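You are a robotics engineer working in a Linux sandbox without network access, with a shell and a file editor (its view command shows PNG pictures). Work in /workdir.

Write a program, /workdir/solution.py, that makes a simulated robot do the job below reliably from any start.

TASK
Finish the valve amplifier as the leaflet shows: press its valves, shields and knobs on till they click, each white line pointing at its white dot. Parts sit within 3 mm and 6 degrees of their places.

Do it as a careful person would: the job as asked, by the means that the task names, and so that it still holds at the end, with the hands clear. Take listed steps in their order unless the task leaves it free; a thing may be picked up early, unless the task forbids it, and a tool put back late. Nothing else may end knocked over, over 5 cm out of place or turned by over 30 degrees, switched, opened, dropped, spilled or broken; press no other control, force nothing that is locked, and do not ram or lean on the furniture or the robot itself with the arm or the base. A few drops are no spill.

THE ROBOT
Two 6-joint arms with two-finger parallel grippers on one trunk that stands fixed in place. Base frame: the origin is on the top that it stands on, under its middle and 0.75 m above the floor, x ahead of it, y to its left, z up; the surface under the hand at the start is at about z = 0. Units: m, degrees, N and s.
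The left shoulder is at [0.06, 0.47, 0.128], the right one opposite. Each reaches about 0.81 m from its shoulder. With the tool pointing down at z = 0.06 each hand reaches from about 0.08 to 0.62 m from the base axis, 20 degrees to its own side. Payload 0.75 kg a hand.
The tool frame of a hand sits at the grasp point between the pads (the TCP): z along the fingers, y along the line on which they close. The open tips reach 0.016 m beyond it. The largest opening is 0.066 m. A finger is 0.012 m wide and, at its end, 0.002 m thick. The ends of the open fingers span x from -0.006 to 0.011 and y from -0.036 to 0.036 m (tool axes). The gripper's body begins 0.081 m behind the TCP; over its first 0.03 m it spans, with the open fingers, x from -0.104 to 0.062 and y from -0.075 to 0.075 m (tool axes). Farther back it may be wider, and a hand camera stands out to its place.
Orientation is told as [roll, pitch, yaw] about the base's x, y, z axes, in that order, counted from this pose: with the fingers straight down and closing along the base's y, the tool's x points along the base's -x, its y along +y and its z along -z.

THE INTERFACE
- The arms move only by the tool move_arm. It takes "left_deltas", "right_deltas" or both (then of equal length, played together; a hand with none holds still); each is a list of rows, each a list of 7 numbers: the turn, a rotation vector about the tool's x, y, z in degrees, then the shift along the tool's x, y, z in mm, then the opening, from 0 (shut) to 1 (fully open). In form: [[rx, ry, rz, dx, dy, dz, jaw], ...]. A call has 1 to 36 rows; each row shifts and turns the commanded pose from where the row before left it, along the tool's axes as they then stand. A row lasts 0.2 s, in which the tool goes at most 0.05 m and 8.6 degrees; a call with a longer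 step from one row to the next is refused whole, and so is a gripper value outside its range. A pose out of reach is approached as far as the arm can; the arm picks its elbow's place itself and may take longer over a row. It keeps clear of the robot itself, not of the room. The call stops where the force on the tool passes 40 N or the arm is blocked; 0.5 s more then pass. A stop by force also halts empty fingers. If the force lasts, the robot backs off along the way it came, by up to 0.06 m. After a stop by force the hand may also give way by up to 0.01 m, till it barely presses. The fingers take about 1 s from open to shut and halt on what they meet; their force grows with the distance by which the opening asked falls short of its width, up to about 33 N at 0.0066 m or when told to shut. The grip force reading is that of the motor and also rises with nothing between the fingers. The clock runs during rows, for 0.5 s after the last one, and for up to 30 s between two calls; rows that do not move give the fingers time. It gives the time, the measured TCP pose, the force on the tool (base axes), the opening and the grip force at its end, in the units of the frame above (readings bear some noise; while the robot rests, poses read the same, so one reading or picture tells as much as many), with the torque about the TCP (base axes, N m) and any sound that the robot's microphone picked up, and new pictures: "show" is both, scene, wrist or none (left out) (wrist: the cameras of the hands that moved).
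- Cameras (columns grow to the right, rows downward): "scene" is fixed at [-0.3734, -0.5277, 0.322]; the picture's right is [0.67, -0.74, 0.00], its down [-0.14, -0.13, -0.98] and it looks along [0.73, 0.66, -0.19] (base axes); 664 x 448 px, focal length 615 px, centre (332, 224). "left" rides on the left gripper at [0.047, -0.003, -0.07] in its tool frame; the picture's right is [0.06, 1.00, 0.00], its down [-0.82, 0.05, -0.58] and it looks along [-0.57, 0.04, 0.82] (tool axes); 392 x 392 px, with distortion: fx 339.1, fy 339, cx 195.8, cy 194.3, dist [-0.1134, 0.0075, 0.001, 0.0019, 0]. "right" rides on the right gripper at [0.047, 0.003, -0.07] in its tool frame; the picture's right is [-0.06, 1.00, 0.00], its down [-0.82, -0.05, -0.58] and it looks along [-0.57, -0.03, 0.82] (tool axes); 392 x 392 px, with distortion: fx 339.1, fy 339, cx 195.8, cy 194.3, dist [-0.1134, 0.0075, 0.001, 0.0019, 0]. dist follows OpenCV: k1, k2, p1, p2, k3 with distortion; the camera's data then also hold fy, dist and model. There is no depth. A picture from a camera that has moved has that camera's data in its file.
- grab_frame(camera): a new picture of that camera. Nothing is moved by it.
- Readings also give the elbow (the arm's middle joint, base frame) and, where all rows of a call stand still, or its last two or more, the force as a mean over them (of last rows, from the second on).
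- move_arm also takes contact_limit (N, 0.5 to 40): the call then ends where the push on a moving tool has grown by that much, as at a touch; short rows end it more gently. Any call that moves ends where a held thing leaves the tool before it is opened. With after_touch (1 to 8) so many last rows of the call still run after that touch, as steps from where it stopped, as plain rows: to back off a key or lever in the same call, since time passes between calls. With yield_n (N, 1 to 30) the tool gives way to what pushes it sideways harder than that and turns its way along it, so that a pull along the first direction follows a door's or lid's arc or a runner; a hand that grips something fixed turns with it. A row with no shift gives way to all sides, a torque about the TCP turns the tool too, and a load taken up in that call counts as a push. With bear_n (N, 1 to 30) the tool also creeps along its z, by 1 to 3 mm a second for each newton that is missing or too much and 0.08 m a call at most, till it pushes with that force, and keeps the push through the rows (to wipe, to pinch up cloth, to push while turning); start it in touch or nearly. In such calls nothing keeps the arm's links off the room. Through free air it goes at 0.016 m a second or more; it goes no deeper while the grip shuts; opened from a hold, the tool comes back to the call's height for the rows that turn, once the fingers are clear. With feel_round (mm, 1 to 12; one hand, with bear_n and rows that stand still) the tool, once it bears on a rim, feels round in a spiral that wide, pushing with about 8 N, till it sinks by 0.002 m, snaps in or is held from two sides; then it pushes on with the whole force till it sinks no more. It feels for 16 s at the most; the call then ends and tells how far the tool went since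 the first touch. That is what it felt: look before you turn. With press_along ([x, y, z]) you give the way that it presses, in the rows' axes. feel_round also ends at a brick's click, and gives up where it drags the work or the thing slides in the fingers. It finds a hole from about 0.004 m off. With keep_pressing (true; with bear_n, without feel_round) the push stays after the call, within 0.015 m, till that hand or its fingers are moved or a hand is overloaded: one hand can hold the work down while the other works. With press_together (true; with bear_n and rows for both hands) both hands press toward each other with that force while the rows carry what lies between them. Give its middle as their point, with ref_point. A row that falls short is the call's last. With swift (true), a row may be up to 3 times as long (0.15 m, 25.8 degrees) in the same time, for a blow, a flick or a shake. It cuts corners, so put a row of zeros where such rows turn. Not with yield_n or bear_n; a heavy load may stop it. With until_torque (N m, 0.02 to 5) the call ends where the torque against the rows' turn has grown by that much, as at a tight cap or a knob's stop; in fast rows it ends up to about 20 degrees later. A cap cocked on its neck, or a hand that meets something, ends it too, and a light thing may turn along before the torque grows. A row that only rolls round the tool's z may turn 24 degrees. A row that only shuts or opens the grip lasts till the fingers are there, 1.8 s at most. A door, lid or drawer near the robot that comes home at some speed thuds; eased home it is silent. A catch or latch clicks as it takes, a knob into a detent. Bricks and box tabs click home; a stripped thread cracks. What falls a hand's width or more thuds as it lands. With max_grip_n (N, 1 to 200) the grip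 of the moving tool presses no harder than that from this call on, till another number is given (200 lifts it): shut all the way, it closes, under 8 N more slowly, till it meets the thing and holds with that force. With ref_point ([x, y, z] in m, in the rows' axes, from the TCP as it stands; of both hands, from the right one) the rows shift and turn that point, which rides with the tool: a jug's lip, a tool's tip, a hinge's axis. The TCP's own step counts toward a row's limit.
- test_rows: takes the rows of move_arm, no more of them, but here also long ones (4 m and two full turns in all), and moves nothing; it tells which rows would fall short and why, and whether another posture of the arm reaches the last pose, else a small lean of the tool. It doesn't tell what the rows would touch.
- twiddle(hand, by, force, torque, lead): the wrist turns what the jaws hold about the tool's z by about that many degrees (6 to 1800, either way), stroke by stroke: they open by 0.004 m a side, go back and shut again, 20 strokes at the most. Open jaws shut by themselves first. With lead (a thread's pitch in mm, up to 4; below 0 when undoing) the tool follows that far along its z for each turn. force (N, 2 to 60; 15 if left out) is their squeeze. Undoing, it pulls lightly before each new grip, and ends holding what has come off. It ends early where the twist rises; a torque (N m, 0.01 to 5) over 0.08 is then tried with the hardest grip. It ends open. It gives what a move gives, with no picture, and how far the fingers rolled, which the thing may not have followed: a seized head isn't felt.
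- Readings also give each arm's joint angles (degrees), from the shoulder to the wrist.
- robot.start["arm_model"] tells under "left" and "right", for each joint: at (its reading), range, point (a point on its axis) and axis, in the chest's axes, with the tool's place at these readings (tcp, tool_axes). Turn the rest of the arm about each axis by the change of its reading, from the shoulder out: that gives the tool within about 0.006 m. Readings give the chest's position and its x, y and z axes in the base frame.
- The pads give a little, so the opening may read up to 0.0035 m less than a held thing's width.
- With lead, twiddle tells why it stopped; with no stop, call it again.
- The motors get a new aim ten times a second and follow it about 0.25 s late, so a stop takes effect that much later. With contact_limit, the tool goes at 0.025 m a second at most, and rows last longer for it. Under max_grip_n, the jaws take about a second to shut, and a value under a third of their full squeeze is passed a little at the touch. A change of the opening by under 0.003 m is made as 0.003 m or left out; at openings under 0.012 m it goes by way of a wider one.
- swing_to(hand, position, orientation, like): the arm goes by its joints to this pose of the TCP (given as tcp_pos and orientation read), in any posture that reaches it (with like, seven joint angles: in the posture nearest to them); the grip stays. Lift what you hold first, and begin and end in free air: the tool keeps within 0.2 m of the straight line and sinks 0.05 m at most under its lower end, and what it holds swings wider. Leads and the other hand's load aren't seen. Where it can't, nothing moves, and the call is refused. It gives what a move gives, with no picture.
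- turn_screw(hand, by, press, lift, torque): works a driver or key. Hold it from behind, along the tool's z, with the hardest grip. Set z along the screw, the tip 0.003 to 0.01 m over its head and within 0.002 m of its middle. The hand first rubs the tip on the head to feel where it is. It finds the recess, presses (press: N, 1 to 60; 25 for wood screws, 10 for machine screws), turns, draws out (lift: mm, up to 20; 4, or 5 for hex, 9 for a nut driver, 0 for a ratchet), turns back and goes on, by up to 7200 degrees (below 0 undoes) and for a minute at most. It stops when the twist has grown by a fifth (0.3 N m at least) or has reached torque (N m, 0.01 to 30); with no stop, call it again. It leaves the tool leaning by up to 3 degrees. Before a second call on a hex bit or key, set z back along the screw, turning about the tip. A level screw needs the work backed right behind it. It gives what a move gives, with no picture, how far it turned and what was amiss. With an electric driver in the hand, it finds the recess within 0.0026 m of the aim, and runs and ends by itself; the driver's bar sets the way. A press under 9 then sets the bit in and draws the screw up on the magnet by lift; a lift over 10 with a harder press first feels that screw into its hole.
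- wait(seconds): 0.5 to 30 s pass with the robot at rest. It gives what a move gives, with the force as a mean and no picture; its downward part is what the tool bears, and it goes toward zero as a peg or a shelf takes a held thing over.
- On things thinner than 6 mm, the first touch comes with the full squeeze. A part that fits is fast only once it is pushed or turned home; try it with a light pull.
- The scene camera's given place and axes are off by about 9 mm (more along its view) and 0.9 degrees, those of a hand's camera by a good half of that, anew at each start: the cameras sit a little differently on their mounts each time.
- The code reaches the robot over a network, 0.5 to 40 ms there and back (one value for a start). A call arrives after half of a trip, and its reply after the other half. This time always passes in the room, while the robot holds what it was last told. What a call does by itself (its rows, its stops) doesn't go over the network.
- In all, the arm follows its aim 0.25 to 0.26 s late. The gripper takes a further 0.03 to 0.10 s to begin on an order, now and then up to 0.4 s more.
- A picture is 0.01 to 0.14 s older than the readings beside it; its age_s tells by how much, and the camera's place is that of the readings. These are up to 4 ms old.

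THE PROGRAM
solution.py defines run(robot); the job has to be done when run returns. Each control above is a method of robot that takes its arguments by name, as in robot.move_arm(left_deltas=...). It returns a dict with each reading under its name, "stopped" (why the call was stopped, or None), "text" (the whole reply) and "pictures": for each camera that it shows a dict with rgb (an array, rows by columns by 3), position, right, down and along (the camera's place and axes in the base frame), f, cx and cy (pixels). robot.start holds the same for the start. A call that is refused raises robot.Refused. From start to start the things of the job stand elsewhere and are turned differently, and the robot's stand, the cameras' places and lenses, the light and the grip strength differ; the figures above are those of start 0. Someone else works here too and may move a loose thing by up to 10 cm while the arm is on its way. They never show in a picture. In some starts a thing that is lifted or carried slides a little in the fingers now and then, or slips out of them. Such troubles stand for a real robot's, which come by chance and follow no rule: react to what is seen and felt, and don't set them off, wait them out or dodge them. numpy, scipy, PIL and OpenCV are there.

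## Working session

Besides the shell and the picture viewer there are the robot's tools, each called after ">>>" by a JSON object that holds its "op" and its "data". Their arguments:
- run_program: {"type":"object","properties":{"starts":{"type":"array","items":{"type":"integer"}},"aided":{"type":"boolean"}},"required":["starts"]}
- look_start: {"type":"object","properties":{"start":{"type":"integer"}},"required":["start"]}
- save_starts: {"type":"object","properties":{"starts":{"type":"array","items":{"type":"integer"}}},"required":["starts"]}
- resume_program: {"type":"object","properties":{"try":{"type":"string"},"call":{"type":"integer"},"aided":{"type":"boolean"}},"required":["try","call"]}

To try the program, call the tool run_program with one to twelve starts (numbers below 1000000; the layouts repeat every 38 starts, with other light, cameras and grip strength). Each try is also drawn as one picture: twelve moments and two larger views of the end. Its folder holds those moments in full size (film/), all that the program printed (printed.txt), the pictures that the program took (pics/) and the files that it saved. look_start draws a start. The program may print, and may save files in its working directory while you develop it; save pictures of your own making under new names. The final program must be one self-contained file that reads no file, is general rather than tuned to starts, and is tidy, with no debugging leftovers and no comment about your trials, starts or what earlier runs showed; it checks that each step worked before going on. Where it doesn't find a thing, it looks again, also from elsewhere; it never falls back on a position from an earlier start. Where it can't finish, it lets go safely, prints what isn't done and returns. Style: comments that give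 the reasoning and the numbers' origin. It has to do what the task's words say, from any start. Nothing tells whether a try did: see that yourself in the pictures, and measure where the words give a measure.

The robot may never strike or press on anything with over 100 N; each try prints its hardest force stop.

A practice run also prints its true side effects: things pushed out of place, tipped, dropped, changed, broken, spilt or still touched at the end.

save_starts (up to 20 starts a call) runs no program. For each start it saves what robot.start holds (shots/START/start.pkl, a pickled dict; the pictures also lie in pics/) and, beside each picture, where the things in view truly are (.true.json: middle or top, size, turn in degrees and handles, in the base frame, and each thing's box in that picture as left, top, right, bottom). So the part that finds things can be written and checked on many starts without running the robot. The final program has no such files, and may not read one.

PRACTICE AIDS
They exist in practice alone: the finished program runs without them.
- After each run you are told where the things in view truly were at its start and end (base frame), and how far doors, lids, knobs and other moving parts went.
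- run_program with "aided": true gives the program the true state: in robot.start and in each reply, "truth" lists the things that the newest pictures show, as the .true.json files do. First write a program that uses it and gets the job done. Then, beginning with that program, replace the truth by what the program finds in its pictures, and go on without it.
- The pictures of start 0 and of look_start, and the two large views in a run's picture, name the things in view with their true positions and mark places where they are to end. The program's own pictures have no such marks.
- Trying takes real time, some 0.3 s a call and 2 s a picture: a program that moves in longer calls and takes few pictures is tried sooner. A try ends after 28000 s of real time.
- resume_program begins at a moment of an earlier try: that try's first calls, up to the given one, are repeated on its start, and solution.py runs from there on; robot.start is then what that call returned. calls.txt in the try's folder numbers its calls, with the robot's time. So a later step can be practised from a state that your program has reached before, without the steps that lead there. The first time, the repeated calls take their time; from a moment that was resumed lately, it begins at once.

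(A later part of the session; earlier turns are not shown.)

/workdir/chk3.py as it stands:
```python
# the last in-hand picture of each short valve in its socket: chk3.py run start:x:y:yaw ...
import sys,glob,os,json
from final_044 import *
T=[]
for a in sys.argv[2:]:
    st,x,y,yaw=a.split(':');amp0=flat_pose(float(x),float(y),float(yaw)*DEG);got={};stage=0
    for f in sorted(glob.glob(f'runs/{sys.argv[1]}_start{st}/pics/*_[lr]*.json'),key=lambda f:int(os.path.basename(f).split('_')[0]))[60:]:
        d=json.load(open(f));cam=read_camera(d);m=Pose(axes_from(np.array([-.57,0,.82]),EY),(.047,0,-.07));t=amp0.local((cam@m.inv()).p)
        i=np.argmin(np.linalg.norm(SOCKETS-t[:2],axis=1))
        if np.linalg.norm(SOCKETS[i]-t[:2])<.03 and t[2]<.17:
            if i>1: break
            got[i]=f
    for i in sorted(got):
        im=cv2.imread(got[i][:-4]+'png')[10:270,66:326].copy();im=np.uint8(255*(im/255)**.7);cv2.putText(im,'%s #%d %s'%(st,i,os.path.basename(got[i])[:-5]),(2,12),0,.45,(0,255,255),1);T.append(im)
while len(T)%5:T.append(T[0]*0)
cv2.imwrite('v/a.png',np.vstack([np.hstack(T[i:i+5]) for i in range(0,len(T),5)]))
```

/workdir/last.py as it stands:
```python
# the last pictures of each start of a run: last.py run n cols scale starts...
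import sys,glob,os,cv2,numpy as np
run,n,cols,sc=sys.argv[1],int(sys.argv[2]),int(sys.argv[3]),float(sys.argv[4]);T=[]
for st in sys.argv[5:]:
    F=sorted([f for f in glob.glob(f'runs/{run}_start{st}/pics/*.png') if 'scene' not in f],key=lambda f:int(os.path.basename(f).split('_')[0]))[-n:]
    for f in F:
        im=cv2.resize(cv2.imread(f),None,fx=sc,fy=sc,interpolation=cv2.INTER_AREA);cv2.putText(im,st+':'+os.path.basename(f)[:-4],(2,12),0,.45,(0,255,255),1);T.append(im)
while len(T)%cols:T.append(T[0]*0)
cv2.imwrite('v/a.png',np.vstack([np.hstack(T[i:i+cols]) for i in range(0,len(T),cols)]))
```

View /workdir/runs/048_start254/film.png

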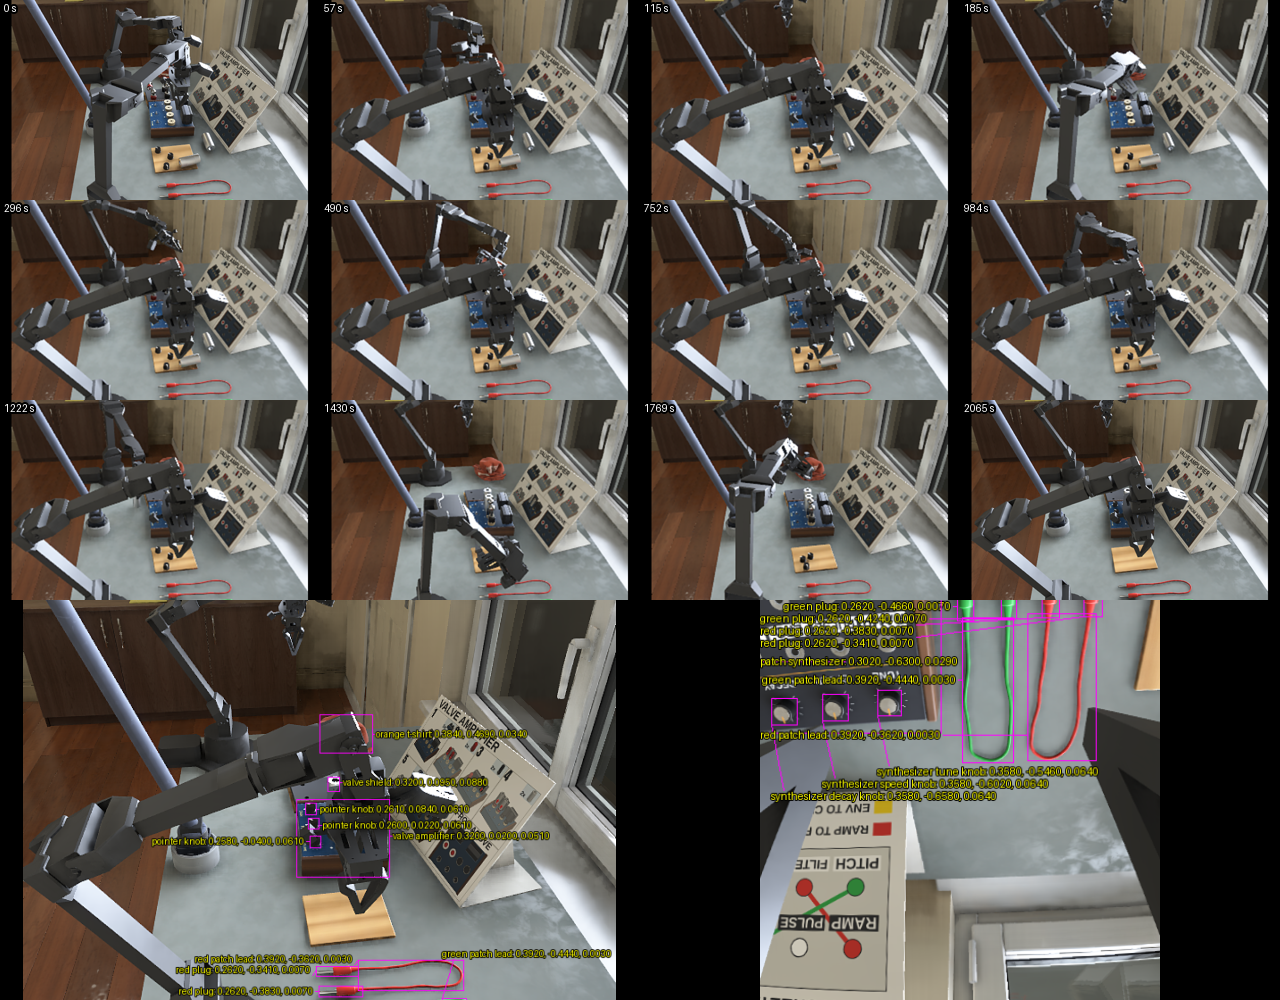

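```bash
cd /workdir && export OMP_NUM_THREADS=1 && python3 last.py 048 4 4 0.85 253 254 && cp v/a.png v/b.png && python3 chk3.py 048 252:.307:.037:-174 254:.32:.02:-92 258:.351:.06:92 260:.32:.076:-87 && cp v/a.png v/c.png; cat chk4.py
```

```text
# in-hand pictures near socket i: chk4.py run i start:x:y:yaw ...
import sys,glob,os,json
from final_044 import *
T=[]
for a in sys.argv[3:]:
    st,x,y,yaw=a.split(':');amp0=flat_pose(float(x),float(y),float(yaw)*DEG)
    for f in sorted(glob.glob(f'runs/{sys.argv[1]}_start{st}/pics/*_[lr]*.json'),key=lambda f:int(os.path.basename(f).split('_')[0]))[60:]:
        d=json.load(open(f));cam=read_camera(d);m=Pose(axes_from(np.array([-.57,0,.82]),EY),(.047,0,-.07));t=amp0.local((cam@m.inv()).p)
        i=np.argmin(np.linalg.norm(SOCKETS-t[:2],axis=1))
        if np.linalg.norm(SOCKETS[i]-t[:2])<.025 and t[2]<.19 and i==int(sys.argv[2]):
            im=cv2.imread(f[:-4]+'png')[:220,86:306].copy();im=cv2.resize(np.uint8(255*(im/255)**.7),None,fx=2,fy=2,interpolation=cv2.INTER_CUBIC);cv2.putText(im,'%s %s z%.0f'%(st,os.path.basename(f)[:-5],t[2]/MM),(2,430),0,.5,(0,255,255),1);T.append(im)
while len(T)%3:T.append(T[0]*0)
cv2.imwrite('v/a.png',np.vstack([np.hstack(T[i:i+3]) for i in range(0,len(T),3)]));print(len(T))
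```

View /workdir/v/b.png

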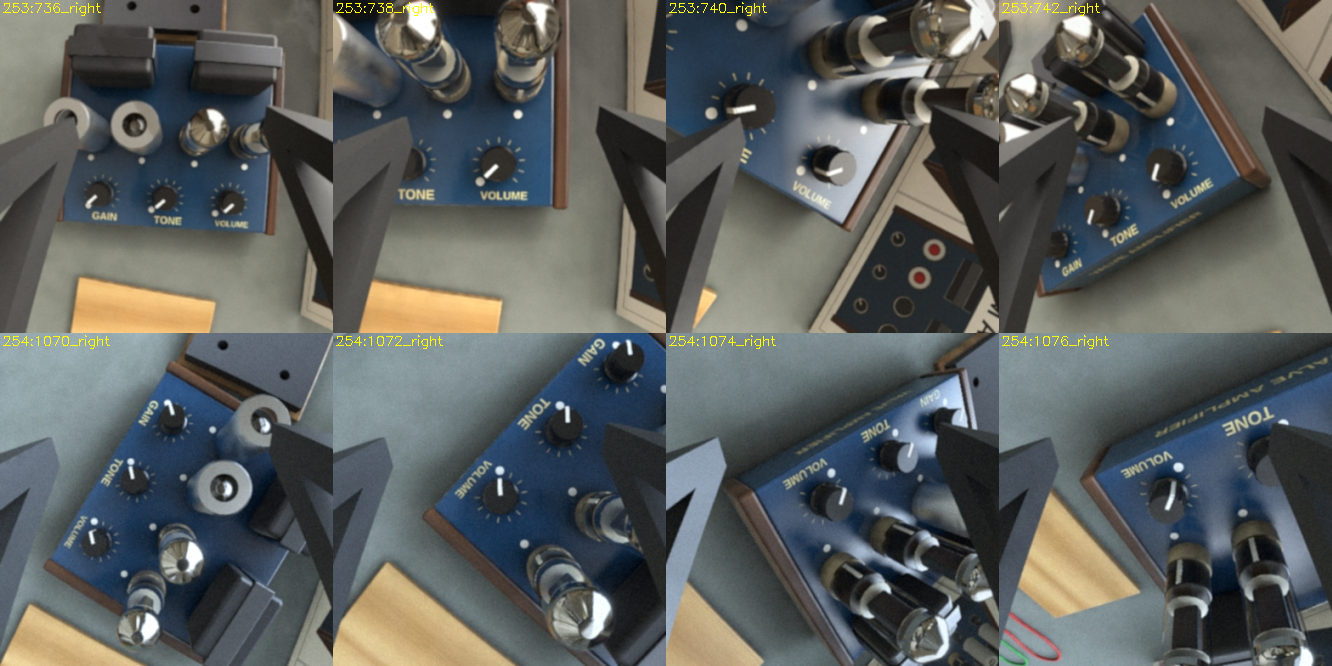

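View /workdir/v/c.png

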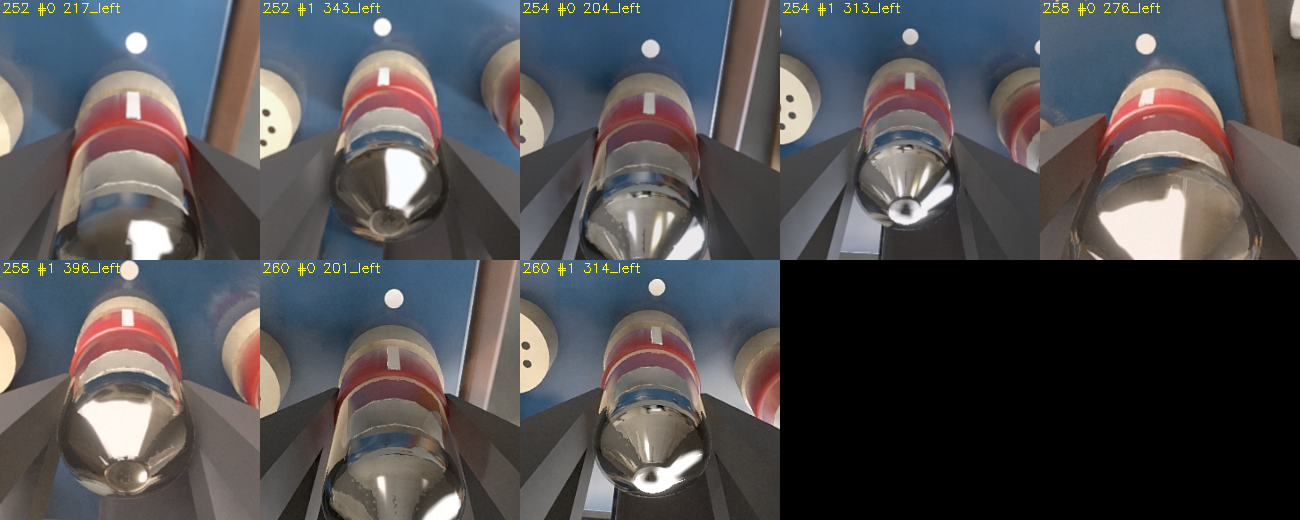

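```bash
cd /workdir && export OMP_NUM_THREADS=1 && python3 chk4.py 048 2 254:.32:.02:-92 && cp v/a.png v/b.png && python3 chk4.py 048 3 254:.32:.02:-92 && python3 -c "
import cv2,numpy as np
a=np.vstack([cv2.imread('v/b.png'),cv2.imread('v/a.png')]);print(a.shape);cv2.imwrite('v/a.png',cv2.resize(a,None,fx=.8,fy=.8,interpolation=cv2.INTER_AREA))"
```

```text
3
3
(880, 1320, 3)
```

View /workdir/v/a.png

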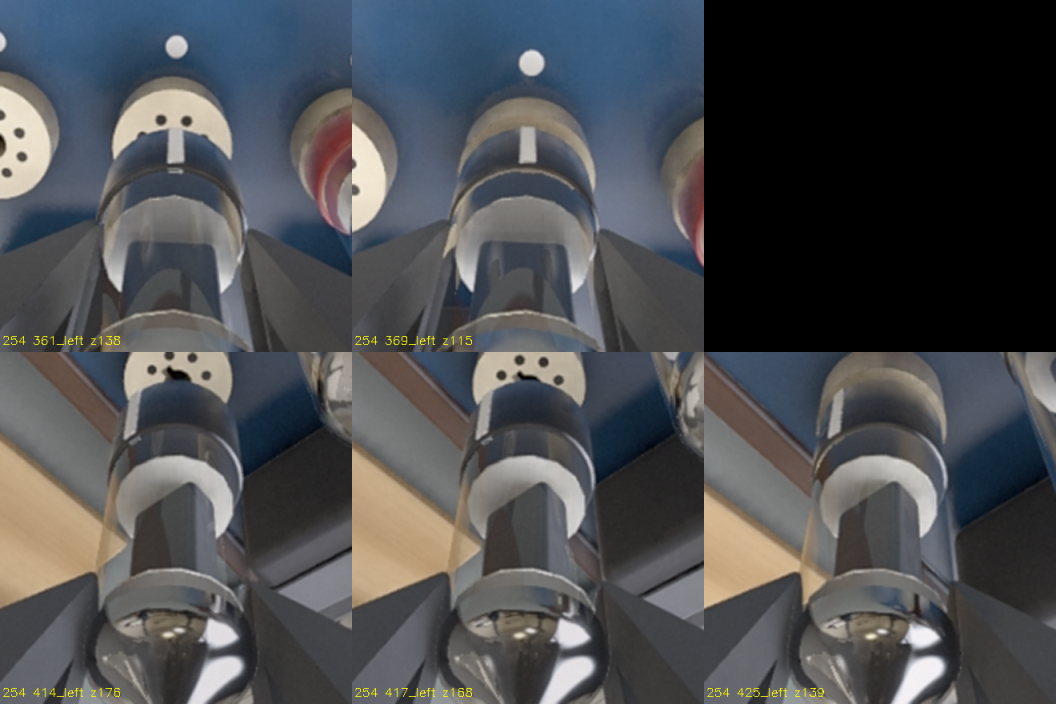

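```bash
cd /workdir && tail -14 runs/048_start254/calls.txt | cut -c1-160; cat > solution.py <<'EOF'
def run(robot):
    for thing in robot.start.get("truth", []):
        print(thing)
EOF
```

```text
1001 2040.4 s move_arm
1002 2042.4 s move_arm
1003 2044.8 s move_arm
1004 2047.2 s move_arm
1005 2048.9 s move_arm
1006 2049.7 s move_arm
1007 2051.5 s move_arm
1008 2052.3 s move_arm
1009 2054.4 s move_arm
1010 2055.2 s move_arm
1011 2057.8 s move_arm
1012 2058.5 s move_arm
1013 2060.5 s move_arm
1014 2065.1 s move_arm
```

>>> {"op": "resume_program", "data": {"try": "048_start254", "call": 1013, "aided": true}}

```text
start 254: the program ran to its end; ended at 2060 s after 0 calls; force stops 0; side effects: none; picture: runs/049_start254/film.png
truly, at the start (base frame, m): valve amplifier middle [0.32, 0.02, 0.051], turned -92.0 degrees; short valve middle [0.257, 0.326, 0.015], turned 173.0 degrees; short valve middle [0.263, 0.187, 0.045], turned -86.0 degrees; tall valve middle [0.328, 0.254, 0.058], turned -86.0 degrees; tall valve middle [0.333, 0.192, 0.058], turned -86.0 degrees; valve shield middle [0.453, -0.153, 0.019], turned -179.0 degrees; valve shield middle [0.353, -0.253, 0.027], turned 117.0 degrees; pointer knob middle [0.245, -0.172, 0.017], turned -88.0 degrees; pointer knob middle [0.289, -0.211, 0.017], turned -88.0 degrees; pointer knob middle [0.266, -0.26, 0.017], turned 60.0 degrees; knob board middle [0.301, -0.211, 0.004], turned -88.0 degrees; valve board middle [0.296, 0.22, 0.012], turned -86.0 degrees; amplifier leaflet middle [0.579, 0.01, 0.133], turned -79.0 degrees; red plug middle [0.262, -0.341, 0.007], turned 90.0 degrees; red patch lead middle [0.392, -0.362, 0.003]; red plug middle [0.262, -0.383, 0.007], turned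 90.0 degrees
truly, at the end (base frame, m): valve amplifier middle [0.32, 0.02, 0.051], turned -92.0 degrees; tall valve middle [0.317, -0.006, 0.099], turned -92.0 degrees; tall valve middle [0.315, -0.055, 0.099], turned -94.0 degrees; valve shield middle [0.318, 0.045, 0.088], turned 79.0 degrees; valve shield middle [0.32, 0.095, 0.088], turned 14.0 degrees; pointer knob middle [0.261, 0.084, 0.061], turned -90.0 degrees; pointer knob middle [0.258, -0.04, 0.061], turned -91.0 degrees; pointer knob middle [0.26, 0.022, 0.061], turned -93.0 degrees; knob board middle [0.301, -0.211, 0.004], turned -88.0 degrees; valve board middle [0.295, 0.22, 0.012], turned -86.0 degrees; orange t-shirt middle [0.384, 0.469, 0.034], its own corners (two of the hem, then the upper outer ends) [[0.464, 0.473, 0.001], [0.393, 0.461, 0.001], [0.331, 0.564, 0.001], [0.438, 0.408, 0.001]], the middle of its top edge [0.304, 0.481, 0.01], 17% lying open; amplifier leaflet middle [0.579, 0.01, 0.133], turned -79.0 degrees; red plug middle [0.262, -0.341, 0.007], turned 90.0 degrees; red plug middle [0.262, -0.383, 0.007], turned 90.0 degrees; red patch lead middle [0.392, -0.362, 0.003]
{'name': 'valve amplifier', 'centre': [0.32, 0.02, 0.051], 'size': [0.222, 0.184, 0.102], 'yaw': -92.0, 'tilt': 0, 'foot_top_z': [0.0, 0.102]}
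{'name': 'short valve', 'centre': [0.318, 0.045, 0.086], 'size': [0.03, 0.03, 0.069], 'yaw': -91.0, 'tilt': 0, 'foot_top_z': [0.051, 0.12]}
{'name': 'short valve', 'centre': [0.32, 0.095, 0.086], 'size': [0.03, 0.03, 0.069], 'yaw': -92.0, 'tilt': 0, 'foot_top_z': [0.051, 0.12]}
{'name': 'tall valve', 'centre': [0.317, -0.006, 0.099], 'size': [0.03, 0.03, 0.095], 'yaw': -92.0, 'tilt': 0, 'foot_top_z': [0.051, 0.146]}
{'name': 'tall valve', 'centre': [0.315, -0.055, 0.099], 'size': [0.03, 0.03, 0.095], 'yaw': -94.0, 'tilt': 0, 'foot_top_z': [0.051, 0.146]}
{'name': 'valve shield', 'centre': [0.318, 0.045, 0.088], 'size': [0.037, 0.037, 0.076], 'yaw': 79.0, 'tilt': 0, 'foot_top_z': [0.05, 0.126]}
{'name': 'valve shield', 'centre': [0.32, 0.095, 0.088], 'size': [0.037, 0.037, 0.076], 'yaw': 14.0, 'tilt': 0, 'foot_top_z': [0.05, 0.126]}
{'name': 'pointer knob', 'centre': [0.261, 0.084, 0.061], 'size': [0.022, 0.022, 0.018], 'yaw': -90.0, 'tilt': 0, 'foot_top_z': [0.053, 0.07]}
{'name': 'pointer knob', 'centre': [0.258, -0.04, 0.061], 'size': [0.022, 0.022, 0.018], 'yaw': -91.0, 'tilt': 0, 'foot_top_z': [0.053, 0.07]}
{'name': 'pointer knob', 'centre': [0.26, 0.022, 0.061], 'size': [0.022, 0.022, 0.018], 'yaw': -93.0, 'tilt': 0, 'foot_top_z': [0.053, 0.07]}
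{'name': 'knob board', 'centre': [0.301, -0.211, 0.004], 'size': [0.13, 0.16, 0.008], 'yaw': -88.0, 'tilt': 0, 'foot_top_z': [0.0, 0.008]}
{'name': 'valve board', 'centre': [0.295, 0.22, 0.012], 'size': [0.125, 0.145, 0.023], 'yaw': -86.0, 'tilt': 0, 'foot_top_z': [0.0, 0.023]}
{'name': 'orange t-shirt', 'centre': [0.384, 0.469, 0.034], 'corners': [[0.305, 0.555, 0.012], [0.344, 0.394, 0.008], [0.457, 0.396, 0.011], [0.415, 0.563, 0.007]], 'top_z': 0.113, 'own_corners': [[0.464, 0.473, 0.001], [0.393, 0.461, 0.001], [0.331, 0.564, 0.001], [0.438, 0.408, 0.001]], 'lies_open': 0.17, 'neck': [0.304, 0.481, 0.01]}
{'name': 'amplifier leaflet', 'centre': [0.579, 0.01, 0.133], 'size': [0.42, 0.193, 0.265], 'yaw': -79.0, 'tilt': 0, 'foot_top_z': [0.0, 0.265]}
{'name': 'red plug', 'centre': [0.262, -0.341, 0.007], 'size': [0.014, 0.014, 0.073], 'yaw': 90.0, 'tilt': 90, 'foot_top_z': [0.0, 0.014]}
{'name': 'red plug', 'centre': [0.262, -0.383, 0.007], 'size': [0.014, 0.014, 0.073], 'yaw': 90.0, 'tilt': 90, 'foot_top_z': [0.0, 0.014]}
```

```bash
cd /workdir && cp final_048.py solution.py
```

```text
(no output)
```

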